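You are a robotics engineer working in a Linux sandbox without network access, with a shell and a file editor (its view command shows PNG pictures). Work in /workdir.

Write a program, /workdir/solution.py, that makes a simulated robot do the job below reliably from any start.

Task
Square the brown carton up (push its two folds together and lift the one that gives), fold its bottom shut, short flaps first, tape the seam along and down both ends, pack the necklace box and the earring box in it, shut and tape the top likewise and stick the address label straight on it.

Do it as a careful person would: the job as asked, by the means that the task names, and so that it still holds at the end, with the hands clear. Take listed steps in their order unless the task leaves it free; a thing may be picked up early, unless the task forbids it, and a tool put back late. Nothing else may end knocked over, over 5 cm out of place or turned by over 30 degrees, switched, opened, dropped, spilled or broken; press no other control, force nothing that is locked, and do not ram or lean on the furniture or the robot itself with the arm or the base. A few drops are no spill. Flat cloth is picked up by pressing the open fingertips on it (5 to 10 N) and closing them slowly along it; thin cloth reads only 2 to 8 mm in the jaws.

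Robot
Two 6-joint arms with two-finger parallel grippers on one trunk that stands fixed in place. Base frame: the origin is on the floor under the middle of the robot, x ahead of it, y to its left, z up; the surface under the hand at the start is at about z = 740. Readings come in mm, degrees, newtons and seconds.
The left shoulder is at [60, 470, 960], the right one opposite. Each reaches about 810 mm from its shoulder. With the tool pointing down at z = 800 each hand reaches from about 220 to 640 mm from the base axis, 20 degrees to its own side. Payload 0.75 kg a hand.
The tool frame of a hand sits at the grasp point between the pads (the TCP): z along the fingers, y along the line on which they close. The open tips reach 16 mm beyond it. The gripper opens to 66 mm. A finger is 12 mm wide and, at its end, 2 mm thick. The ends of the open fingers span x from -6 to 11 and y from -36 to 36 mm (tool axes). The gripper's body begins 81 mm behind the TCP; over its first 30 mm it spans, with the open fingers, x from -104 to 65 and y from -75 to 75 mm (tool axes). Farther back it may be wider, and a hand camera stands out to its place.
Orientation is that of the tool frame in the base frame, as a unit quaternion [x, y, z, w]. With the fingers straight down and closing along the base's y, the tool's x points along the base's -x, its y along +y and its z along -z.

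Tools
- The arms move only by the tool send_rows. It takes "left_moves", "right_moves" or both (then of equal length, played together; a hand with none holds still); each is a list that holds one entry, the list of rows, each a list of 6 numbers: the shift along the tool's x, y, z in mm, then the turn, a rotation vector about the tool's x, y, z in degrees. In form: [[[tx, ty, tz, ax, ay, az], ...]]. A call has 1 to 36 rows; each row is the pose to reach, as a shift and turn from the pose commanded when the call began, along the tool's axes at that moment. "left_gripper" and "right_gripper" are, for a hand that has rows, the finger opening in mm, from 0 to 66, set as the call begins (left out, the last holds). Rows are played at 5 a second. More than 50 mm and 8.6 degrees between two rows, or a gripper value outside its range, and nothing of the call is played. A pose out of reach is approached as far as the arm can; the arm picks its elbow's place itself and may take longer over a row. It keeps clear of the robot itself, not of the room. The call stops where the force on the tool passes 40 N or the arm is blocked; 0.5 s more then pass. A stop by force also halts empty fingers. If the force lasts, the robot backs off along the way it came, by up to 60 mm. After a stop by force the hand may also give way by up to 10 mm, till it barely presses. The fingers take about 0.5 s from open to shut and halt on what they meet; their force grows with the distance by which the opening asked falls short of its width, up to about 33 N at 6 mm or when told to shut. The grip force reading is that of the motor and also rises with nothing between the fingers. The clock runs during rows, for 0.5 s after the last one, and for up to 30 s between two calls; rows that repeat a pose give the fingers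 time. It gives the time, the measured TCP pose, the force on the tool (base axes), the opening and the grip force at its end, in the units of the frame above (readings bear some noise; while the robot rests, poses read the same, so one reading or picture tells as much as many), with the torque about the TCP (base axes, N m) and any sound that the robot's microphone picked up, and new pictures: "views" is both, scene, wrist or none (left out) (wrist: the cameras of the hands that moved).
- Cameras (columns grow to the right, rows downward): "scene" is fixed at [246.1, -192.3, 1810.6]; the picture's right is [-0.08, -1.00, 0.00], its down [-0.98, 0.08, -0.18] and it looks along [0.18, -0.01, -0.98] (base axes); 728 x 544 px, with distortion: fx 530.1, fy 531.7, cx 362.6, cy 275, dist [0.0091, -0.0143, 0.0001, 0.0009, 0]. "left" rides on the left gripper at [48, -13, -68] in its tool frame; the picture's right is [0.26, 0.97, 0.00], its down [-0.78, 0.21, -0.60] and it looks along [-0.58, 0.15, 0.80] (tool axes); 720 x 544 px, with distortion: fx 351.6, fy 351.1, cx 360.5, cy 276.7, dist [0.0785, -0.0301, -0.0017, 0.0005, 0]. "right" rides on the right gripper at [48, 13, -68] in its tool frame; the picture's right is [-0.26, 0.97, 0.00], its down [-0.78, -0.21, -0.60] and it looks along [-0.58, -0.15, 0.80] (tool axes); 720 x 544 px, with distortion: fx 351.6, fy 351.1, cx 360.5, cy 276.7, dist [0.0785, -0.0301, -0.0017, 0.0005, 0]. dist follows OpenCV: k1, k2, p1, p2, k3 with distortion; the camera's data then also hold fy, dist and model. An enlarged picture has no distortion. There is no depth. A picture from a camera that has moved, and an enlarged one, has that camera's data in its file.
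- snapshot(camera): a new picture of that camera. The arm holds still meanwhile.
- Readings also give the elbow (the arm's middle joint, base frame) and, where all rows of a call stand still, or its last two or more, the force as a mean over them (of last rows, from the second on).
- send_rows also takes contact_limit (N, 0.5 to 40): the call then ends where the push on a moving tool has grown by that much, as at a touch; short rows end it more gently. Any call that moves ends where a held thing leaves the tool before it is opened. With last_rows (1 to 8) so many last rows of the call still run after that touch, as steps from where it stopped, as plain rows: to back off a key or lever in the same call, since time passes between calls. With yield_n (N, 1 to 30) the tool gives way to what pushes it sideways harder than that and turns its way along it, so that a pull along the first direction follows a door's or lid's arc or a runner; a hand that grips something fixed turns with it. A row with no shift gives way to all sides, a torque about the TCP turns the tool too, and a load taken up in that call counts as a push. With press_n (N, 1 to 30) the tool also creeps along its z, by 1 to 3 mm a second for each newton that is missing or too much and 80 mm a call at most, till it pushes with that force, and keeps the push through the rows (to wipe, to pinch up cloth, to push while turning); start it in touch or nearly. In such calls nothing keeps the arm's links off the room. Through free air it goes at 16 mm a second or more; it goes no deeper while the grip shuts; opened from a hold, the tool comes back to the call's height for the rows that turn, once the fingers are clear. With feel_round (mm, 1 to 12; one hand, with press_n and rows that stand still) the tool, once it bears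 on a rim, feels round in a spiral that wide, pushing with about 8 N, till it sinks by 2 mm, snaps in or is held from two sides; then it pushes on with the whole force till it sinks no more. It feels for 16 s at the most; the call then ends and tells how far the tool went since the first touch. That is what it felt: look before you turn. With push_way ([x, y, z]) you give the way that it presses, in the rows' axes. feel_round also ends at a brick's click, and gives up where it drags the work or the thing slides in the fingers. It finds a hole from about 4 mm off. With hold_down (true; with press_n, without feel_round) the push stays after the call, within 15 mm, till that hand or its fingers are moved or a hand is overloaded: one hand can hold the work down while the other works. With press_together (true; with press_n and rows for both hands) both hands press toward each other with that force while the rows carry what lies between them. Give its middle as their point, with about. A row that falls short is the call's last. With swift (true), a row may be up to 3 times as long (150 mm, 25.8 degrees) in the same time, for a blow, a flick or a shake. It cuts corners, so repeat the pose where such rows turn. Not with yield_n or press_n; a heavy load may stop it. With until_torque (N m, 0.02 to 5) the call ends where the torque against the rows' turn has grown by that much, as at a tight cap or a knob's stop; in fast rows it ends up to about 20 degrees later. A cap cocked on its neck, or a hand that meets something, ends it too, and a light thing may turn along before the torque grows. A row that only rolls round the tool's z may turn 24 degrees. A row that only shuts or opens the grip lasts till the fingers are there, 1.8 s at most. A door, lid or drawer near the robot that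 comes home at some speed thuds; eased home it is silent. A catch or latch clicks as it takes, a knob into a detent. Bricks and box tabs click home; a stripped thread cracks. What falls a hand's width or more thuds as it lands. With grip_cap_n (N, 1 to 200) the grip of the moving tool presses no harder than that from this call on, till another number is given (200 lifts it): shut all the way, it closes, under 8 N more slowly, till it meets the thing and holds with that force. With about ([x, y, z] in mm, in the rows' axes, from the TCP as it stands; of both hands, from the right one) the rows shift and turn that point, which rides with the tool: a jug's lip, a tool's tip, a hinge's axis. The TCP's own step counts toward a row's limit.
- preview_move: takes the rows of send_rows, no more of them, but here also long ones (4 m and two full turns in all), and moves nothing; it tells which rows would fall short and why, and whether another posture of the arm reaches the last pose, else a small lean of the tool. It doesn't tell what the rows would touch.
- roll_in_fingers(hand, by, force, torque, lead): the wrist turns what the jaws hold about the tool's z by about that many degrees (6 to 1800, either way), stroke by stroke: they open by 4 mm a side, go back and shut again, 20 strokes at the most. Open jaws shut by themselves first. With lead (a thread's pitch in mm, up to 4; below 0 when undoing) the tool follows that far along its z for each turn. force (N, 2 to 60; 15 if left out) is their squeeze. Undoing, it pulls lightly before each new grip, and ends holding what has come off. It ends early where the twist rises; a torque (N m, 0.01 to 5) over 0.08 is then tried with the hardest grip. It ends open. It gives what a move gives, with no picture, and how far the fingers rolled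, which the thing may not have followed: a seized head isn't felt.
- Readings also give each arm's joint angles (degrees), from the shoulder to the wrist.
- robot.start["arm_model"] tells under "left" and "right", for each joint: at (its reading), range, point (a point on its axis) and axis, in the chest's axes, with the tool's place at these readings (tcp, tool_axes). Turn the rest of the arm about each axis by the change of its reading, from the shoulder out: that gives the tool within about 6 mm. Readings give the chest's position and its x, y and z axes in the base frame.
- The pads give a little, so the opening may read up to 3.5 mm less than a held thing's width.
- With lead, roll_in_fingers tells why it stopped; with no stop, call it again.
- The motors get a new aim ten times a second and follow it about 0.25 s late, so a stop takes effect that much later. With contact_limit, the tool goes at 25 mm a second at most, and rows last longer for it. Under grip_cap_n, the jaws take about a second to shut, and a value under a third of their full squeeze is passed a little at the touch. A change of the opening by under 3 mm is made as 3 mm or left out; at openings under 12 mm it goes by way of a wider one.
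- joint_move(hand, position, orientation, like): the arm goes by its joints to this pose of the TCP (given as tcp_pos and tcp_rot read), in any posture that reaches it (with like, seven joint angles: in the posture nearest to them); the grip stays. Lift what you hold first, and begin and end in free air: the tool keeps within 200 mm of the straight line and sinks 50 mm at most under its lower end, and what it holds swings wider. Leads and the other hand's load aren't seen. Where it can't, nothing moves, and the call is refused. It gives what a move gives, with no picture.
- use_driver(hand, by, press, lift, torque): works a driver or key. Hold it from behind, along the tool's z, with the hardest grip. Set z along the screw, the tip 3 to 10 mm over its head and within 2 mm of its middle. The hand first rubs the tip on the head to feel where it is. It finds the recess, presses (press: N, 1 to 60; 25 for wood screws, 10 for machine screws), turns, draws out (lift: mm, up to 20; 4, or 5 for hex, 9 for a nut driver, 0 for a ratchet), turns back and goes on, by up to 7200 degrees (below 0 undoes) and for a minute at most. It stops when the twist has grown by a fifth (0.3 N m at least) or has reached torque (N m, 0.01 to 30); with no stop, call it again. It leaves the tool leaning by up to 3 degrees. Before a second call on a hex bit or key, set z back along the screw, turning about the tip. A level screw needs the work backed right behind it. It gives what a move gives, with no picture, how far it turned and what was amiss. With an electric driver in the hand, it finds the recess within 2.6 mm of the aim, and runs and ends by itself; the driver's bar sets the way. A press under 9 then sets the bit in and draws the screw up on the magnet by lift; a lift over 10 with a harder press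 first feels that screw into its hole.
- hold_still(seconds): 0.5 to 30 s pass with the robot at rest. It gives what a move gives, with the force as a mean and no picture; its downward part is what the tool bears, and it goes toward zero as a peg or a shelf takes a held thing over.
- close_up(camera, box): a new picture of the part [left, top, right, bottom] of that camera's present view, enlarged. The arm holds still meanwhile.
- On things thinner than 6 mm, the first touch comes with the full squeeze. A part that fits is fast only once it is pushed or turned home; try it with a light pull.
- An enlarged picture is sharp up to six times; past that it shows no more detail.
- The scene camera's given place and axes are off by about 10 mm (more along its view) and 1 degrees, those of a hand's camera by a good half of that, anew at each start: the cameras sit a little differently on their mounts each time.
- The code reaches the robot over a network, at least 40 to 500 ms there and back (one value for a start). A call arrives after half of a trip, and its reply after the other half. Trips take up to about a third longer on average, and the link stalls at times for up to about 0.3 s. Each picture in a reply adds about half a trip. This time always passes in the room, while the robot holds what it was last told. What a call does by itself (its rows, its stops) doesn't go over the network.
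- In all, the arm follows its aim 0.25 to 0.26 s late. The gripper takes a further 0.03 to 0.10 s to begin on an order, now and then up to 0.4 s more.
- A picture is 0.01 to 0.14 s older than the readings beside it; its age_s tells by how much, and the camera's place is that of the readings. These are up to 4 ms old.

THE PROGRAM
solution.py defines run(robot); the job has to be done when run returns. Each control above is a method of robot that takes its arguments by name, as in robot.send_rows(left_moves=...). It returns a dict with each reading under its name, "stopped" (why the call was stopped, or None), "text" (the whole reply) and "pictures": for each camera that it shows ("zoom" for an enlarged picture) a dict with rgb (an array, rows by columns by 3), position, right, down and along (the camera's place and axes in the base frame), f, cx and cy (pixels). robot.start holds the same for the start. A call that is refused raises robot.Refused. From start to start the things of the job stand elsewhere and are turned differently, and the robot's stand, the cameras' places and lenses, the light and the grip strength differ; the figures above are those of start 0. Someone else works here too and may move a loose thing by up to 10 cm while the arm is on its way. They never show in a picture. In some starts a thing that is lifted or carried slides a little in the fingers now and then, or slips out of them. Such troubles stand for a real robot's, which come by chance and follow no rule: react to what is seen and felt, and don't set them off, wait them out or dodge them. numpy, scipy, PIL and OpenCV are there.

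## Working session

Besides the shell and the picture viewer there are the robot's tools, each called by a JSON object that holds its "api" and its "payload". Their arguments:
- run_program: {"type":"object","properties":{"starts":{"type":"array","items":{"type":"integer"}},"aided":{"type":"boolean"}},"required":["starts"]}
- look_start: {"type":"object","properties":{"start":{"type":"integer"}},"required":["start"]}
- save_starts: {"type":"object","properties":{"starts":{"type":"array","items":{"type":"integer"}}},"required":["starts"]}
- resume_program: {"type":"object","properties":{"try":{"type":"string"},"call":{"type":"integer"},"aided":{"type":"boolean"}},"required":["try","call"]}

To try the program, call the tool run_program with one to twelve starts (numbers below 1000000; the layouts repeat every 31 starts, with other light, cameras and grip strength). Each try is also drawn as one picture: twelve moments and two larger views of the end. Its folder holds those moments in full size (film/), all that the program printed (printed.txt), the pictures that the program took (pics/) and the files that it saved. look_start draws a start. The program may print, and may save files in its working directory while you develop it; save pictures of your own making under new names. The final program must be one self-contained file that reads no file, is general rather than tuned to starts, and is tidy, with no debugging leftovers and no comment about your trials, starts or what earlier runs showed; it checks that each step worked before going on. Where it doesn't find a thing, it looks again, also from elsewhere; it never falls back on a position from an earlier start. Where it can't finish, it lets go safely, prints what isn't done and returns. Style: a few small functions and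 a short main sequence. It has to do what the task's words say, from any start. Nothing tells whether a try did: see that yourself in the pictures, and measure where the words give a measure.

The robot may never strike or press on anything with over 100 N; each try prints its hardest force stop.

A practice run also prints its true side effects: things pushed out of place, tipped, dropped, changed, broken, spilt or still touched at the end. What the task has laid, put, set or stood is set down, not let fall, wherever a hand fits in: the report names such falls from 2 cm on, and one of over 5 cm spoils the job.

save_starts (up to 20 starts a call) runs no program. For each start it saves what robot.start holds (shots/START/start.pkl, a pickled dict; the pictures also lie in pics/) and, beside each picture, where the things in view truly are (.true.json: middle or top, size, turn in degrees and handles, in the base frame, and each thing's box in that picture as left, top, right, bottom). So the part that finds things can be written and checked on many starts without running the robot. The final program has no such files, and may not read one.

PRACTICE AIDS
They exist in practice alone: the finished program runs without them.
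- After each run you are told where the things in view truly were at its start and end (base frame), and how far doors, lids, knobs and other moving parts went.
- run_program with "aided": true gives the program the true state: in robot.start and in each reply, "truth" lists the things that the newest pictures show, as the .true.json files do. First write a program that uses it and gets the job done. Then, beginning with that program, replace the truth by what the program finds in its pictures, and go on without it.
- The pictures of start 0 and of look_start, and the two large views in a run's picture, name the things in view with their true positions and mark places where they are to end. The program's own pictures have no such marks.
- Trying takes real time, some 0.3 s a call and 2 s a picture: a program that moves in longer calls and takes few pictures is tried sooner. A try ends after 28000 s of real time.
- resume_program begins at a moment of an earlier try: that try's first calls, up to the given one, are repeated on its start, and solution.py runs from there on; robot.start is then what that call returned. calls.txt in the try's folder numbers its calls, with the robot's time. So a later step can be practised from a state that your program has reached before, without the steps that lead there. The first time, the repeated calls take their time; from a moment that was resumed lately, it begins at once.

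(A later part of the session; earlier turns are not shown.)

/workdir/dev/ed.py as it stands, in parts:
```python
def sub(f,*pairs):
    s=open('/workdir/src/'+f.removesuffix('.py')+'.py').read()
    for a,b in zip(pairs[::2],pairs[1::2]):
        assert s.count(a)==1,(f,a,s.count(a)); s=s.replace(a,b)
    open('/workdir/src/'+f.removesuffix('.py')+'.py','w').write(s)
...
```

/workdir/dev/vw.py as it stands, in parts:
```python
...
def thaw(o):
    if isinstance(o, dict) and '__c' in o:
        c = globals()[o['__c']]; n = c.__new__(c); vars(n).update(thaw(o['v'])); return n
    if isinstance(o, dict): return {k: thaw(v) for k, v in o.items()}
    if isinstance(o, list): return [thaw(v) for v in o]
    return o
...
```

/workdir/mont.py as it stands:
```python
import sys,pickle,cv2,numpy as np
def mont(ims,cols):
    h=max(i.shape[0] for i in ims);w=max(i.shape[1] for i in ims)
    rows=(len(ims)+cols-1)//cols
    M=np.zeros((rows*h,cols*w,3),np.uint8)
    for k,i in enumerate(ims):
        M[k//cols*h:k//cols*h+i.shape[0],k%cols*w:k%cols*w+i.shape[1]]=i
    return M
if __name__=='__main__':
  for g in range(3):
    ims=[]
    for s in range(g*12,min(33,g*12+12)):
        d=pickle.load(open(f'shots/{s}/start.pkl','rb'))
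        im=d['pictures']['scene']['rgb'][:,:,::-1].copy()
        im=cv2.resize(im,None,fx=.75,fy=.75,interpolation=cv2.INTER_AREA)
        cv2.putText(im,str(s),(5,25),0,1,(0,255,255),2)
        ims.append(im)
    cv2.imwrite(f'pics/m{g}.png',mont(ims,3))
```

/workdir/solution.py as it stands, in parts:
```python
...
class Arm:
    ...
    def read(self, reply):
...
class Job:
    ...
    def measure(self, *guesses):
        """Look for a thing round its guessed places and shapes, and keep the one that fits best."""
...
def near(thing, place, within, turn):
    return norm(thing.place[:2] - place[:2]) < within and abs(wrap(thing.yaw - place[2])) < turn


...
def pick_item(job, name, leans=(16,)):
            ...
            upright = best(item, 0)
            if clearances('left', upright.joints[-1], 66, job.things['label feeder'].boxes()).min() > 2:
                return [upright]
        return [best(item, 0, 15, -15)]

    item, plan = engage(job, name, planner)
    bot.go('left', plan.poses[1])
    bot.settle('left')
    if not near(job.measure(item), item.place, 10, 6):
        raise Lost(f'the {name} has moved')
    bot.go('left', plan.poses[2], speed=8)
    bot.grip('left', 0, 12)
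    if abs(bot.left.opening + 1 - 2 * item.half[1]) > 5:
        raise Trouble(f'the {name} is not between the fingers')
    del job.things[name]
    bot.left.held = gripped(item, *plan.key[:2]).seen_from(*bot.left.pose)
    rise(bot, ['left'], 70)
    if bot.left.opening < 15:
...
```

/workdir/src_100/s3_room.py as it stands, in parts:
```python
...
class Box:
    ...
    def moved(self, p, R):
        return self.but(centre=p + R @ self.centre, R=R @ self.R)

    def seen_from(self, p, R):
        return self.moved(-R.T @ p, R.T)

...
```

```bash
cd /workdir; python3 - <<'E'
exec(open('dev/ed.py').read())
sub('s8_a_carton','''    if not near(job.measure(item), item.place, 10, 6):
''','''    moved = job.measure(item).seen_from(item.centre, item.R)
    if (np.abs(moved.place) > (18, 9, 6)).any():
''')
E
sed -n '/^class Box/,/^def span/p' src/s3_room.py src/s1_geometry.py; RECOVER=4 EXTRA=b1 ./mkr; python3 -m pyflakes solution.py 2>/dev/null | head
```

```text
class Box:
    def __init__(self, centre, R, size):
        self.centre, self.R, self.half = np.asarray(centre, float), R, np.asarray(size, float) / 2

    @property
    def yaw(self):
        return heading(self.R[:, 0])

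    def at(self, x, y, z):
        return self.centre + self.R @ [x, y, z]

    def but(self, **changes):
        new = copy.copy(self)
        vars(new).update(changes)
        return new

    def moved(self, p, R):
        return self.but(centre=p + R @ self.centre, R=R @ self.R)

    def seen_from(self, p, R):
        return self.moved(-R.T @ p, R.T)

    def grown(self, by):
        return self.but(half=self.half + by)

    def spots(self, shares):
        return self.centre + (shares * self.half) @ self.R.T

    def skin(self, step=1e3):
        """Points on its surface; without a step, its corners."""
        grid = np.stack(np.meshgrid(*[np.linspace(-1, 1, int(2 * h / step) + 2) for h in self.half]), -1).reshape(-1, 3)
        return self.spots(grid[np.abs(grid).max(1) > .999])


def span(low, high):
```

{"api": "run_program", "payload": {"starts": [19,24,33,34,35,37,38,39,41,44,45,46], "aided": true}}

```text
start 19: the program ran to its end; ended at 1578 s after 836 calls; force stops 0; side effects: none; picture: runs/101_start19/film.png
truly, at the start (base frame, mm): brown carton middle [422.0, -102.0, 742.0], turned -84.0 degrees; necklace box middle [368.0, 105.0, 755.0], turned -17.0 degrees; brown carton inside top [378.0, -107.0, 818.0], turned -84.0 degrees; earring box middle [487.0, 103.0, 757.0], turned -18.0 degrees; address label middle [574.0, 158.0, 815.0], turned -79.0 degrees; brown carton left bottom flap middle [335.0, -81.0, 748.0], turned to 0.0 degrees (shut 90.0, open 0.0); brown carton front bottom flap middle [334.0, -112.0, 742.0], turned to 0.0 degrees (shut 90.0, open 0.0); brown carton back bottom flap middle [350.0, -261.0, 751.0], turned to 0.0 degrees (shut 90.0, open 0.0); brown carton left wall middle [419.0, -72.0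, 748.0], turned to 2.0 degrees (shut 90.0, open 0.0); brown carton back wall middle [438.0, -251.0, 751.0], turned to 178.0 degrees (shut 90.0, open 0.0); brown carton left top flap middle [503.0, -63.0, 748.0], turned to 0.0 degrees (shut 90.0, open 0.0); brown carton front top flap middle [511.0, -93.0, 742.0], turned to 0.0 degrees (shut 90.0, open 0.0); brown carton back top flap middle [526.0, -242.0, 751.0], turned to 0.0 degrees (shut 90.0, open 0.0); label feeder middle [611.0, 165.0, 777.0], turned -79.0 degrees; red tape gun middle [484.0, -421.0, 769.0], turned -1.0 degrees; duster middle [436.0, 452.0, 760.0], its own corners [[422.0, 471.0, 741.0], [385.0, 380.0, 746.0], [490.0, 390.0, 741.0], [492.0, 562.0, 741.0]], 18% lying open
truly, at the end (base frame, mm): brown carton middle [452.0, 15.0, 792.0], turned -51.0 degrees; address label middle [415.0, -14.0, 845.0], turned -141.0 degrees
truly, parts that move: brown carton left bottom flap turns from 90 (shut) to 0 (open) degrees: 0 at the start, 0 to 160.5 on the way, 89.7 at the end; brown carton front bottom flap turns from 90 (shut) to 0 (open) degrees: 0 at the start, -2.4 to 90.5 on the way, 90 at the end; brown carton back bottom flap turns from 90 (shut) to 0 (open) degrees: 0 at the start, -4.3 to 90.6 on the way, 90 at the end; brown carton left wall turns from 90 (shut) to 0 (open) degrees: 2 at the start, 2 to 135 on the way, 87.9 at the end; brown carton back wall turns from 90 (shut) to 0 (open) degrees: 178 at the start, 45 to 178 on the way, 92.1 at the end; brown carton left top flap turns from 90 (shut) to 0 (open) degrees: 0 at the start, 0 to 163.3 on the way, 97.9 at the end; brown carton front top flap turns from 90 (shut) to 0 (open) degrees: 0 at the start, -36.4 to 90.6 on the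 way, 90.5 at the end; brown carton back top flap turns from 90 (shut) to 0 (open) degrees: 0 at the start, -41 to 90.4 on the way, 90.3 at the end
  STOP 496s call 283 stopped in row 2 (right hand): the held thing left the tool; the commanded pose is now the
  STOP 533s call 300 stopped in row 2 (right hand): the held thing left the tool; the commanded pose is now the
ALL STEPS RAN
calls 836 robot s 1576 real s 2010 cpu 131 MB 397

start 24: the program ran to its end; ended at 2350 s after 1116 calls; force stops 0; side effects: none; picture: runs/101_start24/film.png
truly, at the start (base frame, mm): brown carton middle [406.0, -10.0, 742.0], turned -68.0 degrees; necklace box middle [398.0, 215.0, 755.0], turned 90.0 degrees; brown carton inside top [365.0, -26.0, 818.0], turned -68.0 degrees; earring box middle [417.0, 301.0, 757.0], turned -179.0 degrees; address label middle [543.0, 224.0, 815.0], turned -76.0 degrees; brown carton left bottom flap middle [316.0, -13.0, 748.0], turned to 0.0 degrees (shut 90.0, open 0.0); label feeder middle [580.0, 233.0, 777.0], turned -76.0 degrees; brown carton front bottom flap middle [324.0, -43.0, 742.0], turned to 0.0 degrees (shut 90.0, open 0.0); brown carton left wall middle [395.0, 18.0, 748.0], turned to 2.0 degrees (shut 90.0, open 0.0); brown carton back bottom flap middle [379.0, -182.0, 751.0], turned to 0.0 degrees (shut 90.0, open 0.0); brown carton left top flap middle [474.0, 49.0, 748.0], turned to 0.0 degrees (shut 90.0, open 0.0); brown carton back wall middle [462.0, -149.0, 751.0], turned to 178.0 degrees (shut 90.0, open 0.0); duster middle [386.0, 502.0, 760.0], its own corners [[372.0, 521.0, 741.0], [335.0, 430.0, 746.0], [440.0, 440.0, 741.0], [442.0, 612.0, 741.0]], 18% lying open; brown carton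 front top flap middle [489.0, 23.0, 742.0], turned to 0.0 degrees (shut 90.0, open 0.0); brown carton back top flap middle [544.0, -117.0, 751.0], turned to 0.0 degrees (shut 90.0, open 0.0)
truly, at the end (base frame, mm): brown carton middle [461.0, 15.0, 792.0], turned -53.0 degrees; address label middle [431.0, -7.0, 845.0], turned -143.0 degrees
truly, parts that move: brown carton left bottom flap turns from 90 (shut) to 0 (open) degrees: 0 at the start, 0 to 160.8 on the way, 89.7 at the end; brown carton front bottom flap turns from 90 (shut) to 0 (open) degrees: 0 at the start, -2.2 to 90.5 on the way, 90 at the end; brown carton left wall turns from 90 (shut) to 0 (open) degrees: 2 at the start, 2 to 135 on the way, 87.7 at the end; brown carton back bottom flap turns from 90 (shut) to 0 (open) degrees: 0 at the start, -4.1 to 90.5 on the way, 90 at the end; brown carton left top flap turns from 90 (shut) to 0 (open) degrees: 0 at the start, 0 to 160.4 on the way, 97.5 at the end; brown carton back wall turns from 90 (shut) to 0 (open) degrees: 178 at the start, 45 to 178 on the way, 92.3 at the end; brown carton front top flap turns from 90 (shut) to 0 (open) degrees: 0 at the start, -39 to 90.5 on the way, 90.4 at the end; brown carton back top flap turns from 90 (shut) to 0 (open) degrees: 0 at the start, -38.8 to 90.4 on the way, 90.2 at the end
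  STOP 494s call 244 stopped in row 2 (right hand): the held thing left the tool; the commanded pose is now the
  STOP 534s call 261 stopped in row 1 (right hand): the held thing left the tool; the commanded pose is now the
  call 418 ['shut_and_tape']
Trying again: a part of the seam has no tape.
  call 582 ['shut_and_tape']
Trying again: a part of the seam has no tape.
  STOP 1932s call 918 stopped in row 2 (right hand): the held thing left the tool; the commanded pose is now the
ALL STEPS RAN
calls 1116 robot s 2346 real s 2901 cpu 171 MB 399

start 33: the program ran to its end; ended at 1684 s after 871 calls; force stops 0; side effects: none; picture: runs/101_start33/film.png
truly, at the start (base frame, mm): brown carton middle [421.0, -101.0, 742.0], turned -69.0 degrees; necklace box middle [459.0, 116.0, 755.0], turned -53.0 degrees; brown carton inside top [380.0, -118.0, 818.0], turned -69.0 degrees; earring box middle [323.0, 170.0, 757.0], turned 135.0 degrees; address label middle [605.0, 146.0, 815.0], turned -63.0 degrees; brown carton left bottom flap middle [331.0, -104.0, 748.0], turned to 0.0 degrees (shut 90.0, open 0.0); brown carton front bottom flap middle [339.0, -134.0, 742.0], turned to 0.0 degrees (shut 90.0, open 0.0); brown carton left wall middle [410.0, -73.0, 748.0], turned to 2.0 degrees (shut 90.0, open 0.0); brown carton back bottom flap middle [394.0, -273.0, 751.0], turned to 0.0 degrees (shut 90.0, open 0.0); brown carton back wall middle [476.0, -241.0, 751.0], turned to 178.0 degrees (shut 90.0, open 0.0); brown carton left top flap middle [489.0, -42.0, 748.0], turned to 0.0 degrees (shut 90.0, open 0.0); brown carton front top flap middle [504.0, -69.0, 742.0], turned to 0.0 degrees (shut 90.0, open 0.0); brown carton back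 top flap middle [559.0, -208.0, 751.0], turned to 0.0 degrees (shut 90.0, open 0.0); label feeder middle [639.0, 163.0, 777.0], turned -63.0 degrees; duster middle [386.0, 452.0, 760.0], its own corners [[372.0, 471.0, 741.0], [335.0, 380.0, 746.0], [440.0, 390.0, 741.0], [442.0, 562.0, 741.0]], 18% lying open
truly, at the end (base frame, mm): brown carton middle [461.0, 2.0, 792.0], turned -51.0 degrees; address label middle [425.0, -27.0, 845.0], turned -141.0 degrees
truly, parts that move: brown carton left bottom flap turns from 90 (shut) to 0 (open) degrees: 0 at the start, 0 to 164.2 on the way, 89.7 at the end; brown carton front bottom flap turns from 90 (shut) to 0 (open) degrees: 0 at the start, -2.2 to 90.6 on the way, 90 at the end; brown carton left wall turns from 90 (shut) to 0 (open) degrees: 2 at the start, 2 to 135 on the way, 87.7 at the end; brown carton back bottom flap turns from 90 (shut) to 0 (open) degrees: 0 at the start, -4 to 90.6 on the way, 90 at the end; brown carton back wall turns from 90 (shut) to 0 (open) degrees: 178 at the start, 45 to 178 on the way, 92.3 at the end; brown carton left top flap turns from 90 (shut) to 0 (open) degrees: 0 at the start, 0 to 162.9 on the way, 97.8 at the end; brown carton front top flap turns from 90 (shut) to 0 (open) degrees: 0 at the start, -36.9 to 90.5 on the way, 90.4 at the end; brown carton back top flap turns from 90 (shut) to 0 (open) degrees: 0 at the start, -40.7 to 90.4 on the way, 90.3 at the end
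  STOP 519s call 271 stopped in row 2 (right hand): the held thing left the tool; the commanded pose is now the
  STOP 1030s call 506 stopped in row 1 (left hand): the held thing left the tool; the commanded pose is now the 
  call 508 ['engage', 'travel', 'swing', 'play']
Trying again: stopped in row 1 (left hand): the held thing left the tool.
  STOP 1272s call 660 stopped in row 1 (right hand): the held thing left the tool; the commanded pose is now the
ALL STEPS RAN
calls 871 robot s 1682 real s 2125 cpu 136 MB 399

start 34: the program ran to its end; ended at 1592 s after 820 calls; force stops 0; side effects: none; picture: runs/101_start34/film.png
truly, at the start (base frame, mm): brown carton middle [462.0, -119.0, 742.0], turned -68.0 degrees; necklace box middle [415.0, 78.0, 755.0], turned -114.0 degrees; brown carton inside top [421.0, -136.0, 818.0], turned -68.0 degrees; earring box middle [337.0, 200.0, 757.0], turned -150.0 degrees; address label middle [602.0, 91.0, 815.0], turned -80.0 degrees; brown carton left bottom flap middle [372.0, -123.0, 748.0], turned to 0.0 degrees (shut 90.0, open 0.0); brown carton front bottom flap middle [380.0, -152.0, 742.0], turned to 0.0 degrees (shut 90.0, open 0.0); brown carton left wall middle [451.0, -91.0, 748.0], turned to 2.0 degrees (shut 90.0, open 0.0); brown carton back bottom flap middle [435.0, -291.0, 751.0], turned to 0.0 degrees (shut 90.0, open 0.0); brown carton left top flap middle [530.0, -60.0, 748.0], turned to 0.0 degrees (shut 90.0, open 0.0); brown carton back wall middle [518.0, -259.0, 751.0], turned to 178.0 degrees (shut 90.0, open 0.0); brown carton front top flap middle [545.0, -86.0, 742.0], turned to 0.0 degrees (shut 90.0, open 0.0); label feeder middle [639.0, 98.0, 777.0],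 turned -80.0 degrees; brown carton back top flap middle [600.0, -226.0, 751.0], turned to 0.0 degrees (shut 90.0, open 0.0); duster middle [386.0, 402.0, 760.0], its own corners [[372.0, 421.0, 741.0], [335.0, 330.0, 746.0], [440.0, 340.0, 741.0], [442.0, 512.0, 741.0]], 18% lying open
truly, at the end (base frame, mm): brown carton middle [469.0, 22.0, 792.0], turned -49.0 degrees; address label middle [438.0, -4.0, 845.0], turned -139.0 degrees
truly, parts that move: brown carton left bottom flap turns from 90 (shut) to 0 (open) degrees: 0 at the start, 0 to 158.2 on the way, 89.7 at the end; brown carton front bottom flap turns from 90 (shut) to 0 (open) degrees: 0 at the start, -2.2 to 90.5 on the way, 90 at the end; brown carton left wall turns from 90 (shut) to 0 (open) degrees: 2 at the start, 2 to 135 on the way, 87.9 at the end; brown carton back bottom flap turns from 90 (shut) to 0 (open) degrees: 0 at the start, -3.3 to 90.5 on the way, 90 at the end; brown carton left top flap turns from 90 (shut) to 0 (open) degrees: 0 at the start, 0 to 172 on the way, 93.5 at the end; brown carton back wall turns from 90 (shut) to 0 (open) degrees: 178 at the start, 45 to 178 on the way, 92.1 at the end; brown carton front top flap turns from 90 (shut) to 0 (open) degrees: 0 at the start, -37.1 to 90.4 on the way, 90.4 at the end; brown carton back top flap turns from 90 (shut) to 0 (open) degrees: 0 at the start, -38.9 to 90.4 on the way, 90.2 at the end
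  STOP 521s call 286 stopped in row 2 (right hand): the held thing left the tool; the commanded pose is now the
  STOP 1190s call 614 stopped in row 2 (right hand): the held thing left the tool; the commanded pose is now the
ALL STEPS RAN
calls 820 robot s 1590 real s 2063 cpu 130 MB 398

start 35: the program ran to its end; ended at 1711 s after 810 calls; force stops 0; side effects: none; picture: runs/101_start35/film.png
truly, at the start (base frame, mm): brown carton middle [375.0, -121.0, 742.0], turned -64.0 degrees; necklace box middle [346.0, 95.0, 755.0], turned -117.0 degrees; brown carton inside top [335.0, -141.0, 818.0], turned -64.0 degrees; earring box middle [353.0, 212.0, 757.0], turned 83.0 degrees; address label middle [524.0, 169.0, 815.0], turned -75.0 degrees; brown carton left wall middle [361.0, -94.0, 748.0], turned to 2.0 degrees (shut 90.0, open 0.0); brown carton left bottom flap middle [285.0, -132.0, 748.0], turned to 0.0 degrees (shut 90.0, open 0.0); brown carton front bottom flap middle [295.0, -161.0, 742.0], turned to 0.0 degrees (shut 90.0, open 0.0); brown carton left top flap middle [437.0, -56.0, 748.0], turned to 0.0 degrees (shut 90.0, open 0.0); brown carton front top flap middle [454.0, -81.0, 742.0], turned to 0.0 degrees (shut 90.0, open 0.0); brown carton back wall middle [441.0, -255.0, 751.0], turned to 178.0 degrees (shut 90.0, open 0.0); brown carton back bottom flap middle [362.0, -295.0, 751.0], turned to 0.0 degrees (shut 90.0, open 0.0); brown carton back top flap middle [521.0, -216.0, 751.0], turned to 0.0 degrees (shut 90.0, open 0.0); label feeder middle [561.0, 179.0, 777.0], turned -75.0 degrees; duster middle [385.0, 452.0, 760.0], its own corners [[372.0, 471.0, 741.0], [334.0, 380.0, 746.0], [440.0, 391.0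, 741.0], [441.0, 562.0, 741.0]], 18% lying open
truly, at the end (base frame, mm): brown carton middle [469.0, 26.0, 792.0], turned -52.0 degrees; address label middle [437.0, 3.0, 845.0], turned -142.0 degrees
truly, parts that move: brown carton left wall turns from 90 (shut) to 0 (open) degrees: 2 at the start, 2 to 135 on the way, 88.1 at the end; brown carton left bottom flap turns from 90 (shut) to 0 (open) degrees: 0 at the start, 0 to 162.2 on the way, 89.7 at the end; brown carton front bottom flap turns from 90 (shut) to 0 (open) degrees: 0 at the start, -2.3 to 90.6 on the way, 90 at the end; brown carton left top flap turns from 90 (shut) to 0 (open) degrees: 0 at the start, 0 to 144 on the way, 90 at the end; brown carton front top flap turns from 90 (shut) to 0 (open) degrees: 0 at the start, -36.4 to 90.3 on the way, 90.3 at the end; brown carton back wall turns from 90 (shut) to 0 (open) degrees: 178 at the start, 45 to 178 on the way, 91.9 at the end; brown carton back bottom flap turns from 90 (shut) to 0 (open) degrees: 0 at the start, -4.3 to 90.6 on the way, 90 at the end; brown carton back top flap turns from 90 (shut) to 0 (open) degrees: 0 at the start, -38.3 to 90.3 on the way, 90.2 at the end
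ALL STEPS RAN
calls 810 robot s 1708 real s 2156 cpu 129 MB 397

start 37: the program ran to its end; ended at 1885 s after 983 calls; force stops 1, the hardest at 40 N; side effects: none; picture: runs/101_start37/film.png
truly, at the start (base frame, mm): brown carton middle [396.0, -50.0, 742.0], turned -96.0 degrees; necklace box middle [390.0, 144.0, 755.0], turned -115.0 degrees; brown carton inside top [352.0, -45.0, 818.0], turned -96.0 degrees; earring box middle [321.0, 291.0, 757.0], turned 157.0 degrees; address label middle [574.0, 155.0, 815.0], turned -82.0 degrees; brown carton left bottom flap middle [315.0, -11.0, 748.0], turned to 0.0 degrees (shut 90.0, open 0.0); brown carton left wall middle [399.0, -20.0, 748.0], turned to 2.0 degrees (shut 90.0, open 0.0); brown carton front bottom flap middle [308.0, -41.0, 742.0], turned to 0.0 degrees (shut 90.0, open 0.0); brown carton back bottom flap middle [292.0, -190.0, 751.0], turned to 0.0 degrees (shut 90.0, open 0.0); brown carton back wall middle [381.0, -199.0, 751.0], turned to 178.0 degrees (shut 90.0, open 0.0); brown carton left top flap middle [484.0, -28.0, 748.0], turned to 0.0 degrees (shut 90.0, open 0.0); brown carton front top flap middle [484.0, -59.0, 742.0], turned to 0.0 degrees (shut 90.0, open 0.0); brown carton back top flap middle [469.0, -208.0, 751.0], turned to 0.0 degrees (shut 90.0, open 0.0); label feeder middle [612.0, 161.0, 777.0], turned -82.0 degrees; duster middle [386.0, 452.0, 760.0], its own corners [[372.0, 471.0, 741.0], [335.0, 380.0, 746.0], [440.0, 390.0, 741.0], [442.0, 562.0, 741.0]], 18% lying open; carton leaflet middle [740.0, -142.0, 873.0], turned -95.0 degrees
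truly, at the end (base frame, mm): brown carton middle [446.0, 4.0, 792.0], turned -53.0 degrees; address label middle [418.0, -15.0, 845.0], turned -141.0 degrees
truly, parts that move: brown carton left bottom flap turns from 90 (shut) to 0 (open) degrees: 0 at the start, -0.1 to 161.3 on the way, 89.7 at the end; brown carton left wall turns from 90 (shut) to 0 (open) degrees: 2 at the start, 2 to 135 on the way, 87.6 at the end; brown carton front bottom flap turns from 90 (shut) to 0 (open) degrees: 0 at the start, -2.2 to 90.5 on the way, 90 at the end; brown carton back bottom flap turns from 90 (shut) to 0 (open) degrees: 0 at the start, -4 to 90.5 on the way, 90 at the end; brown carton back wall turns from 90 (shut) to 0 (open) degrees: 178 at the start, 45 to 178 on the way, 92.4 at the end; brown carton left top flap turns from 90 (shut) to 0 (open) degrees: 0 at the start, -0.1 to 160.8 on the way, 97.7 at the end; brown carton front top flap turns from 90 (shut) to 0 (open) degrees: 0 at the start, -35.7 to 90.5 on the way, 90.4 at the end; brown carton back top flap turns from 90 (shut) to 0 (open) degrees: 0 at the start, -39.6 to 90.4 on the way, 90.3 at the end
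  STOP 356s call 202 stopped in row 19 (right hand): the force on the tool passed its limit at 40 N (the readin
  call 204 ['go', 'follow', 'follow', 'play']
Trying again: stopped in row 19 (right hand): the force on the tool passed its limit at 40 N (the readings are from after the stop).
  STOP 537s call 306 stopped in row 1 (right hand): the held thing left the tool; the commanded pose is now the
  call 793 ['shut_top', 'shut_and_tape']
Trying again: a part of the seam has no tape.
ALL STEPS RAN
calls 983 robot s 1883 real s 2377 cpu 150 MB 397

start 38: the program ran to its end; ended at 1614 s after 810 calls; force stops 0; side effects: none; picture: runs/101_start38/film.png
truly, at the start (base frame, mm): brown carton middle [415.0, -60.0, 742.0], turned -89.0 degrees; necklace box middle [366.0, 119.0, 755.0], turned -120.0 degrees; brown carton inside top [371.0, -61.0, 818.0], turned -89.0 degrees; earring box middle [341.0, 282.0, 757.0], turned -69.0 degrees; address label middle [501.0, 226.0, 815.0], turned -122.0 degrees; brown carton front bottom flap middle [327.0, -62.0, 742.0], turned to 0.0 degrees (shut 90.0, open 0.0); brown carton left bottom flap middle [330.0, -32.0, 748.0], turned to 0.0 degrees (shut 90.0, open 0.0); brown carton back bottom flap middle [330.0, -212.0, 751.0], turned to 0.0 degrees (shut 90.0, open 0.0); label feeder middle [533.0, 206.0, 777.0], turned -122.0 degrees; brown carton left wall middle [415.0, -30.0, 748.0], turned to 2.0 degrees (shut 90.0, open 0.0); brown carton back wall middle [419.0, -210.0, 751.0], turned to 178.0 degrees (shut 90.0, open 0.0); brown carton left top flap middle [500.0, -28.0, 748.0], turned to 0.0 degrees (shut 90.0, open 0.0); brown carton front top flap middle [504.0, -58.0, 742.0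], turned to 0.0 degrees (shut 90.0, open 0.0); brown carton back top flap middle [508.0, -208.0, 751.0], turned to 0.0 degrees (shut 90.0, open 0.0); duster middle [336.0, 502.0, 760.0], its own corners [[322.0, 521.0, 741.0], [285.0, 430.0, 746.0], [390.0, 440.0, 741.0], [392.0, 612.0, 741.0]], 18% lying open; carton leaflet middle [731.0, -118.0, 873.0], turned -83.0 degrees
truly, at the end (base frame, mm): brown carton middle [469.0, 13.0, 792.0], turned -50.0 degrees; address label middle [444.0, -10.0, 845.0], turned -143.0 degrees
truly, parts that move: brown carton front bottom flap turns from 90 (shut) to 0 (open) degrees: 0 at the start, -2.1 to 90.6 on the way, 90 at the end; brown carton left bottom flap turns from 90 (shut) to 0 (open) degrees: 0 at the start, 0 to 160.3 on the way, 89.7 at the end; brown carton back bottom flap turns from 90 (shut) to 0 (open) degrees: 0 at the start, -4.1 to 90.6 on the way, 90 at the end; brown carton left wall turns from 90 (shut) to 0 (open) degrees: 2 at the start, 2 to 135 on the way, 87.9 at the end; brown carton back wall turns from 90 (shut) to 0 (open) degrees: 178 at the start, 45 to 178 on the way, 92.1 at the end; brown carton left top flap turns from 90 (shut) to 0 (open) degrees: 0 at the start, 0 to 160.3 on the way, 97.3 at the end; brown carton front top flap turns from 90 (shut) to 0 (open) degrees: 0 at the start, -40.2 to 90.5 on the way, 90.4 at the end; brown carton back top flap turns from 90 (shut) to 0 (open) degrees: 0 at the start, -38.7 to 90.4 on the way, 90.3 at the end
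ALL STEPS RAN
calls 810 robot s 1612 real s 2057 cpu 130 MB 391

start 39: the program ran to its end; ended at 1975 s after 992 calls; force stops 0; side effects: none; picture: runs/101_start39/film.png
truly, at the start (base frame, mm): brown carton middle [429.0, -135.0, 742.0], turned -93.0 degrees; necklace box middle [293.0, 44.0, 755.0], turned 175.0 degrees; brown carton inside top [384.0, -133.0, 818.0], turned -93.0 degrees; earring box middle [383.0, 49.0, 757.0], turned -175.0 degrees; address label middle [477.0, 121.0, 815.0], turned -114.0 degrees; label feeder middle [511.0, 105.0, 777.0], turned -114.0 degrees; brown carton back bottom flap middle [331.0, -280.0, 751.0], turned to 0.0 degrees (shut 90.0, open 0.0); brown carton back wall middle [420.0, -285.0, 751.0], turned to 178.0 degrees (shut 90.0, open 0.0); brown carton left bottom flap middle [346.0, -100.0, 748.0], turned to 0.0 degrees (shut 90.0, open 0.0); brown carton left wall middle [431.0, -105.0, 748.0], turned to 2.0 degrees (shut 90.0, open 0.0); brown carton front bottom flap middle [340.0, -130.0, 742.0], turned to 0.0 degrees (shut 90.0, open 0.0); brown carton back top flap middle [508.0, -290.0, 751.0], turned to 0.0 degrees (shut 90.0, open 0.0); brown carton front top flap middle [518.0, -141.0, 742.0], turned to 0.0 degrees (shut 90.0, open 0.0); brown carton left top flap middle [515.0, -111.0, 748.0], turned to 0.0 degrees (shut 90.0, open 0.0); red tape gun middle [486.0, -464.0, 769.0], turned 2.0 degrees; duster middle [386.0, 402.0, 760.0], its own corners [[372.0, 421.0, 741.0], [335.0, 330.0, 746.0], [440.0, 340.0, 741.0], [442.0, 512.0, 741.0]], 18% lying open
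truly, at the end (base frame, mm): brown carton middle [435.0, 5.0, 792.0], turned -53.0 degrees; address label middle [403.0, -21.0, 845.0], turned -143.0 degrees
truly, parts that move: brown carton back bottom flap turns from 90 (shut) to 0 (open) degrees: 0 at the start, -3.8 to 90.6 on the way, 90 at the end; brown carton back wall turns from 90 (shut) to 0 (open) degrees: 178 at the start, 45 to 178 on the way, 92.1 at the end; brown carton left bottom flap turns from 90 (shut) to 0 (open) degrees: 0 at the start, 0 to 160.5 on the way, 89.7 at the end; brown carton left wall turns from 90 (shut) to 0 (open) degrees: 2 at the start, 2 to 135 on the way, 87.9 at the end; brown carton front bottom flap turns from 90 (shut) to 0 (open) degrees: 0 at the start, -2.3 to 90.5 on the way, 90 at the end; brown carton back top flap turns from 90 (shut) to 0 (open) degrees: 0 at the start, -38.5 to 90.4 on the way, 90.2 at the end; brown carton front top flap turns from 90 (shut) to 0 (open) degrees: 0 at the start, -40.1 to 90.4 on the way, 90.3 at the end; brown carton left top flap turns from 90 (shut) to 0 (open) degrees: 0 at the start, 0 to 161.7 on the way, 98.3 at the end
  STOP 562s call 300 stopped in row 2 (right hand): the held thing left the tool; the commanded pose is now the
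  STOP 1308s call 647 stopped in row 1 (right hand): the held thing left the tool; the commanded pose is now the
  STOP 1511s call 738 stopped in row 24 (right hand): the held thing left the tool; the commanded pose is now th
  call 740 ['go', 'follow', 'follow', 'play']
Trying again: stopped in row 24 (right hand): the held thing left the tool.
ALL STEPS RAN
calls 992 robot s 1972 real s 2459 cpu 149 MB 397

start 41: the program ran to its end; ended at 270 s after 126 calls; force stops 0; side effects: none; picture: runs/101_start41/film.png
truly, at the start (base frame, mm): brown carton middle [427.0, -13.0, 742.0], turned -81.0 degrees; necklace box middle [441.0, 189.0, 755.0], turned -86.0 degrees; brown carton inside top [383.0, -20.0, 818.0], turned -81.0 degrees; earring box middle [377.0, 291.0, 757.0], turned 92.0 degrees; address label middle [616.0, 220.0, 815.0], turned -117.0 degrees; brown carton front bottom flap middle [340.0, -27.0, 742.0], turned to 0.0 degrees (shut 90.0, open 0.0); brown carton left bottom flap middle [339.0, 4.0, 748.0], turned to 0.0 degrees (shut 90.0, open 0.0); brown carton back bottom flap middle [362.0, -175.0, 751.0], turned to 0.0 degrees (shut 90.0, open 0.0); brown carton left wall middle [423.0, 16.0, 748.0], turned to 2.0 degrees (shut 90.0, open 0.0); brown carton back wall middle [450.0, -162.0, 751.0], turned to 178.0 degrees (shut 90.0, open 0.0); brown carton left top flap middle [507.0, 29.0, 748.0], turned to 0.0 degrees (shut 90.0, open 0.0); brown carton front top flap middle [515.0, 0.0, 742.0], turned to 0.0 degrees (shut 90.0, open 0.0); brown carton back top flap middle [538.0, -148.0, 751.0], turned to 0.0 degrees (shut 90.0, open 0.0); duster middle [436.0, 502.0, 760.0], its own corners [[422.0, 521.0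, 741.0], [385.0, 430.0, 746.0], [490.0, 440.0, 741.0], [492.0, 612.0, 741.0]], 18% lying open; label feeder middle [650.0, 203.0, 777.0], turned -117.0 degrees; carton leaflet middle [762.0, -143.0, 873.0], turned -103.0 degrees
truly, at the end (base frame, mm): necklace box middle [441.0, 189.0, 755.0], turned -86.0 degrees; brown carton inside top [383.0, -20.0, 818.0], turned -81.0 degrees; earring box middle [377.0, 291.0, 757.0], turned 92.0 degrees; address label middle [616.0, 220.0, 815.0], turned -117.0 degrees
truly, parts that move: brown carton front bottom flap turns from 90 (shut) to 0 (open) degrees: 0 at the start, 0 to 0 on the way, 0 at the end; brown carton left bottom flap turns from 90 (shut) to 0 (open) degrees: 0 at the start, 0 to 0 on the way, 0 at the end; brown carton back bottom flap turns from 90 (shut) to 0 (open) degrees: 0 at the start, 0 to 0 on the way, 0 at the end; brown carton left wall turns from 90 (shut) to 0 (open) degrees: 2 at the start, 2 to 2 on the way, 2 at the end; brown carton back wall turns from 90 (shut) to 0 (open) degrees: 178 at the start, 178 to 178 on the way, 178 at the end; brown carton left top flap turns from 90 (shut) to 0 (open) degrees: 0 at the start, 0 to 0 on the way, 0 at the end; brown carton front top flap turns from 90 (shut) to 0 (open) degrees: 0 at the start, 0 to 0 on the way, 0 at the end; brown carton back top flap turns from 90 (shut) to 0 (open) degrees: 0 at the start, 0 to 0 on the way, 0 at the end
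  call 112 ['get_ready', 'survey', 'search']
Trying again: the earring box was not found.
  call 123 ['recover', 'find_item', 'find_item', 'carton']
Traceback (most recent call last):
  File "solution.py", line 2617, in wrapped
    try: return f(job)
                ~^^^^^
  File "solution.py", line 2587, in wrapped
    checkpoint(job, name); note(job.bot.robot, name.upper(), *[x for x in a if isinstance(x, (int, str))]); return f(job, *a, **k)
                                                                                                                   ~^^^^^^^^^^^^^^
  File "solution.py", line 2450, in recover
    find_item(job, item)
    ~~~~~~~~~^^^^^^^^^^^
  File "solution.py", line 2607, in find_item
    _packed(job, item); log = job.bot.robot; t = log.truth.get(item.name)
    ~~~~~~~^^^^^^^^^^^
  File "solution.py", line 1593, in find_item
    open_top = job.carton.lower[0]
               ^^^^^^^^^^
  File "solution.py", line 1262, in carton
    return self.things['carton']
           ~~~~~~~~~~~^^^^^^^^^^
KeyError: 'carton'
FAILED 0 find the things KeyError('carton')
calls 126 robot s 266 real s 311 cpu 33 MB 314

start 44: the program ran to its end; ended at 1577 s after 817 calls; force stops 0; side effects: none; picture: runs/101_start44/film.png
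truly, at the start (base frame, mm): brown carton middle [427.0, -158.0, 742.0], turned -87.0 degrees; necklace box middle [468.0, 36.0, 755.0], turned 142.0 degrees; brown carton inside top [382.0, -160.0, 818.0], turned -87.0 degrees; earring box middle [361.0, 168.0, 757.0], turned 55.0 degrees; address label middle [573.0, 146.0, 815.0], turned -88.0 degrees; brown carton back wall middle [434.0, -308.0, 751.0], turned to 178.0 degrees (shut 90.0, open 0.0); brown carton back bottom flap middle [345.0, -312.0, 751.0], turned to 0.0 degrees (shut 90.0, open 0.0); brown carton back top flap middle [523.0, -304.0, 751.0], turned to 0.0 degrees (shut 90.0, open 0.0); brown carton front bottom flap middle [338.0, -163.0, 742.0], turned to 0.0 degrees (shut 90.0, open 0.0); brown carton left wall middle [425.0, -128.0, 748.0], turned to 2.0 degrees (shut 90.0, open 0.0); brown carton left bottom flap middle [340.0, -132.0, 748.0], turned to 0.0 degrees (shut 90.0, open 0.0); brown carton front top flap middle [515.0, -154.0, 742.0], turned to 0.0 degrees (shut 90.0, open 0.0); brown carton left top flap middle [510.0, -124.0, 748.0], turned to 0.0 degrees (shut 90.0, open 0.0); red tape gun middle [540.0, -557.0, 769.0], turned -7.0 degrees; label feeder middle [611.0, 147.0, 777.0], turned -88.0 degrees
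truly, at the end (base frame, mm): brown carton middle [467.0, 4.0, 792.0], turned -53.0 degrees; address label middle [437.0, -18.0, 845.0], turned -141.0 degrees
truly, parts that move: brown carton back wall turns from 90 (shut) to 0 (open) degrees: 178 at the start, 45 to 178 on the way, 91.6 at the end; brown carton back bottom flap turns from 90 (shut) to 0 (open) degrees: 0 at the start, -3.9 to 90.7 on the way, 90 at the end; brown carton back top flap turns from 90 (shut) to 0 (open) degrees: 0 at the start, -35.3 to 90.4 on the way, 90.3 at the end; brown carton front bottom flap turns from 90 (shut) to 0 (open) degrees: 0 at the start, -2.4 to 90.5 on the way, 90 at the end; brown carton left wall turns from 90 (shut) to 0 (open) degrees: 2 at the start, 2 to 135 on the way, 88.4 at the end; brown carton left bottom flap turns from 90 (shut) to 0 (open) degrees: 0 at the start, 0 to 162.1 on the way, 89.7 at the end; brown carton front top flap turns from 90 (shut) to 0 (open) degrees: 0 at the start, -39.9 to 90.5 on the way, 90.4 at the end; brown carton left top flap turns from 90 (shut) to 0 (open) degrees: 0 at the start, -0.1 to 172 on the way, 93.4 at the end
  STOP 500s call 280 stopped in row 2 (right hand): the held thing left the tool; the commanded pose is now the
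  STOP 1193s call 618 stopped in row 2 (right hand): the held thing left the tool; the commanded pose is now the
ALL STEPS RAN
calls 817 robot s 1575 real s 1964 cpu 128 MB 401

start 45: the program ran to its end; ended at 1765 s after 811 calls; force stops 0; side effects: none; picture: runs/101_start45/film.png
truly, at the start (base frame, mm): brown carton middle [458.0, -38.0, 742.0], turned -120.0 degrees; necklace box middle [335.0, 193.0, 755.0], turned 54.0 degrees; brown carton inside top [419.0, -16.0, 818.0], turned -120.0 degrees; earring box middle [455.0, 223.0, 757.0], turned -102.0 degrees; address label middle [552.0, 175.0, 815.0], turned -69.0 degrees; brown carton back bottom flap middle [306.0, -124.0, 751.0], turned to 0.0 degrees (shut 90.0, open 0.0); brown carton back wall middle [383.0, -168.0, 751.0], turned to 178.0 degrees (shut 90.0, open 0.0); brown carton front bottom flap middle [380.0, 6.0, 742.0], turned to 0.0 degrees (shut 90.0, open 0.0); brown carton left bottom flap middle [399.0, 30.0, 748.0], turned to 0.0 degrees (shut 90.0, open 0.0); brown carton back top flap middle [460.0, -212.0, 751.0], turned to 0.0 degrees (shut 90.0, open 0.0); brown carton left wall middle [473.0, -12.0, 748.0], turned to 2.0 degrees (shut 90.0, open 0.0); brown carton front top flap middle [535.0, -82.0, 742.0], turned to 0.0 degrees (shut 90.0, open 0.0); brown carton left top flap middle [546.0, -54.0, 748.0], turned to 0.0 degrees (shut 90.0, open 0.0); duster middle [386.0, 452.0, 760.0], its own corners [[372.0, 471.0, 741.0], [335.0, 380.0, 746.0], [440.0, 390.0, 741.0], [442.0, 562.0, 741.0]], 18% lying open; label feeder middle [588.0, 189.0, 777.0], turned -69.0 degrees
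truly, at the end (base frame, mm): brown carton middle [451.0, 8.0, 792.0], turned -50.0 degrees; address label middle [423.0, -17.0, 845.0], turned -139.0 degrees
truly, parts that move: brown carton back bottom flap turns from 90 (shut) to 0 (open) degrees: 0 at the start, -3 to 90.4 on the way, 90 at the end; brown carton back wall turns from 90 (shut) to 0 (open) degrees: 178 at the start, 45 to 178 on the way, 92.2 at the end; brown carton front bottom flap turns from 90 (shut) to 0 (open) degrees: 0 at the start, -2.1 to 90.5 on the way, 90 at the end; brown carton left bottom flap turns from 90 (shut) to 0 (open) degrees: 0 at the start, 0 to 159.9 on the way, 89.7 at the end; brown carton back top flap turns from 90 (shut) to 0 (open) degrees: 0 at the start, -39.1 to 90.3 on the way, 90.2 at the end; brown carton left wall turns from 90 (shut) to 0 (open) degrees: 2 at the start, 2 to 135 on the way, 87.8 at the end; brown carton front top flap turns from 90 (shut) to 0 (open) degrees: 0 at the start, -39.9 to 90.3 on the way, 90.3 at the end; brown carton left top flap turns from 90 (shut) to 0 (open) degrees: 0 at the start, 0 to 143.9 on the way, 90 at the end
  STOP 551s call 269 stopped in row 2 (right hand): the held thing left the tool; the commanded pose is now the
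  STOP 593s call 286 stopped in row 2 (right hand): the held thing left the tool; the commanded pose is now the
  STOP 594s call 287 stopped (right hand): the held thing left the tool; the commanded pose is now the measured
ALL STEPS RAN
calls 811 robot s 1761 real s 2207 cpu 127 MB 402

start 46: the program ran to its end; ended at 1965 s after 970 calls; force stops 0; side effects: none; picture: runs/101_start46/film.png
truly, at the start (base frame, mm): brown carton middle [401.0, -67.0, 742.0], turned -97.0 degrees; necklace box middle [377.0, 185.0, 755.0], turned -130.0 degrees; brown carton inside top [357.0, -62.0, 818.0], turned -97.0 degrees; earring box middle [332.0, 294.0, 757.0], turned 110.0 degrees; address label middle [520.0, 235.0, 815.0], turned -89.0 degrees; brown carton front bottom flap middle [313.0, -56.0, 742.0], turned to 0.0 degrees (shut 90.0, open 0.0); brown carton back bottom flap middle [294.0, -205.0, 751.0], turned to 0.0 degrees (shut 90.0, open 0.0); brown carton left bottom flap middle [321.0, -27.0, 748.0], turned to 0.0 degrees (shut 90.0, open 0.0); brown carton back wall middle [382.0, -216.0, 751.0], turned to 178.0 degrees (shut 90.0, open 0.0); brown carton left wall middle [405.0, -37.0, 748.0], turned to 2.0 degrees (shut 90.0, open 0.0); label feeder middle [558.0, 235.0, 777.0], turned -89.0 degrees; brown carton front top flap middle [489.0, -79.0, 742.0], turned to 0.0 degrees (shut 90.0, open 0.0); brown carton left top flap middle [489.0, -48.0, 748.0], turned to 0.0 degrees (shut 90.0, open 0.0); brown carton back top flap middle [470.0, -227.0, 751.0], turned to 0.0 degrees (shut 90.0, open 0.0); duster middle [336.0, 502.0, 760.0], its own corners [[322.0, 521.0, 741.0], [285.0, 430.0, 746.0], [390.0, 440.0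, 741.0], [392.0, 612.0, 741.0]], 18% lying open; carton leaflet middle [730.0, -86.0, 873.0], turned -97.0 degrees
truly, at the end (base frame, mm): brown carton middle [450.0, 7.0, 792.0], turned -53.0 degrees; address label middle [421.0, -15.0, 845.0], turned -142.0 degrees
truly, parts that move: brown carton front bottom flap turns from 90 (shut) to 0 (open) degrees: 0 at the start, -2.2 to 90.5 on the way, 90 at the end; brown carton back bottom flap turns from 90 (shut) to 0 (open) degrees: 0 at the start, -3.1 to 90.6 on the way, 90 at the end; brown carton left bottom flap turns from 90 (shut) to 0 (open) degrees: 0 at the start, 0 to 159.9 on the way, 89.7 at the end; brown carton back wall turns from 90 (shut) to 0 (open) degrees: 178 at the start, 45 to 178 on the way, 92.6 at the end; brown carton left wall turns from 90 (shut) to 0 (open) degrees: 2 at the start, 2 to 135 on the way, 87.4 at the end; brown carton front top flap turns from 90 (shut) to 0 (open) degrees: 0 at the start, -40.4 to 90.4 on the way, 90.3 at the end; brown carton left top flap turns from 90 (shut) to 0 (open) degrees: 0 at the start, 0 to 143.9 on the way, 90 at the end; brown carton back top flap turns from 90 (shut) to 0 (open) degrees: 0 at the start, -36.4 to 90.4 on the way, 90.2 at the end
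  STOP 522s call 271 stopped in row 1 (right hand): the held thing left the tool; the commanded pose is now the
  STOP 561s call 288 stopped in row 1 (right hand): the held thing left the tool; the commanded pose is now the
  STOP 1209s call 602 stopped in row 2 (right hand): the held thing left the tool; the commanded pose is now the
  call 778 ['shut_top', 'shut_and_tape']
Trying again: a part of the seam has no tape.
ALL STEPS RAN
calls 970 robot s 1962 real s 2448 cpu 142 MB 398
```

```bash
cd /workdir; W=200 ./lg 101_start41 0 130; cat > /tmp/a.py <<'E'
exec(open('dev/vw.py').read())
F=pickle.load(open('runs/101_start41/fits.pkl','rb'))
for k,f in enumerate(F): print(k,f[0],thaw(f[2]).name,thaw(f[2]).place,f[5])
E
python3 /tmp/a.py
```

```text
0 == 0 find the things
39 force left 32 J3 32 ['swing','travel']
42 force left 30 J3 47 ['swing','travel']
67 calib rrrrrrrrllllllllls miss 0.09 [745.3 -111.6 873 ] [-2.42,3.25,-5.48,-0.19,-0.29,-0.15,0.17,-0.02,-0.74,0.04,-0.24,-0.03,0.63,0.02,-0.05,-0.21] [-0.22,-5.76,-0.86,-0.02,-0.12,-0.23,-0.21,-0.43,
83 F1 search<survey label [617 227 -26] q0.80 s2.5 rls err [1.1 6.9 0.6]
88 F3 search<survey tape g [515 -471 11] q0.74 s2 ls no truth
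93 F5 search<survey neckla [443 195 4] q0.93 s2 rs err [1.8 6.2 0.3]
98 F7 search<survey earrin [378 291 2] q0.22 s2 rs err [0.9 0.1 -0.1]
105 F9 search<survey earrin [378 296 1] q0.28 s2 rls err [1.2 4.9 -0.7]
112 F11 search<survey earrin [377 296 2] q0.18 s1.8 rs err [0.4 5.3 0.2]
112 TROUBLE Lost('the earring box was not found') ['get_ready:2337','survey:1344','search:1328']
115 views 53 {'brown carton': ([427,-13,742],-81,0),'necklace box': ([441,189,755],-86,0),'earring box': ([377,291,757],92,0)}
115 RECOVER
123 F12 find<recover tape g [515 -471 11] q0.74 s2 ls no truth
123 TROUBLE KeyError('carton') ['recover:2450','find_item:2607','find_item:1593','carton:1262']
126 views 58 {'necklace box': ([441,189,755],-86,0),'earring box': ([377,291,757],92,0)}
0 [23, 24, 25] label feeder [617.5 226.9 -26. ] ['search', 'survey', 'get_ready']
1 [26, 27, 28] label feeder [617.1 226.9 -26.4] ['measure', '_logged_measure', 'search', 'survey', 'get_ready']
2 [29, 30, 31] tape gun [ 514.  -470.    10.3] ['search', 'survey', 'get_ready']
3 [32, 33] tape gun [ 515.4 -470.6   10.9] ['measure', '_logged_measure', 'search', 'survey', 'get_ready']
4 [34, 35, 36] necklace box [442.8 196.3   4.8] ['search', 'survey', 'get_ready']
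5 [37, 38] necklace box [442.8 195.2   4.3] ['measure', '_logged_measure', 'search', 'survey', 'get_ready']
6 [39, 40, 41] earring box [378.6 297.2   1.7] ['search', 'survey', 'get_ready']
7 [42, 43] earring box [377.9 291.1   1.9] ['measure', '_logged_measure', 'search', 'survey', 'get_ready']
8 [39, 40, 41, 44, 45] earring box [378.6 297.   -0.9] ['search', 'survey', 'get_ready']
9 [46, 47, 48] earring box [378.2 295.9   1.3] ['measure', '_logged_measure', 'search', 'survey', 'get_ready']
10 [39, 40, 41, 44, 45, 49, 50] earring box [378.2 297.   -0.9] ['search', 'survey', 'get_ready']
11 [51, 52] earring box [377.4 296.3   2.2] ['measure', '_logged_measure', 'search', 'survey', 'get_ready']
12 [56, 57] tape gun [ 515.  -470.9   10.8] ['measure', '_logged_measure', 'find', 'recover']
```

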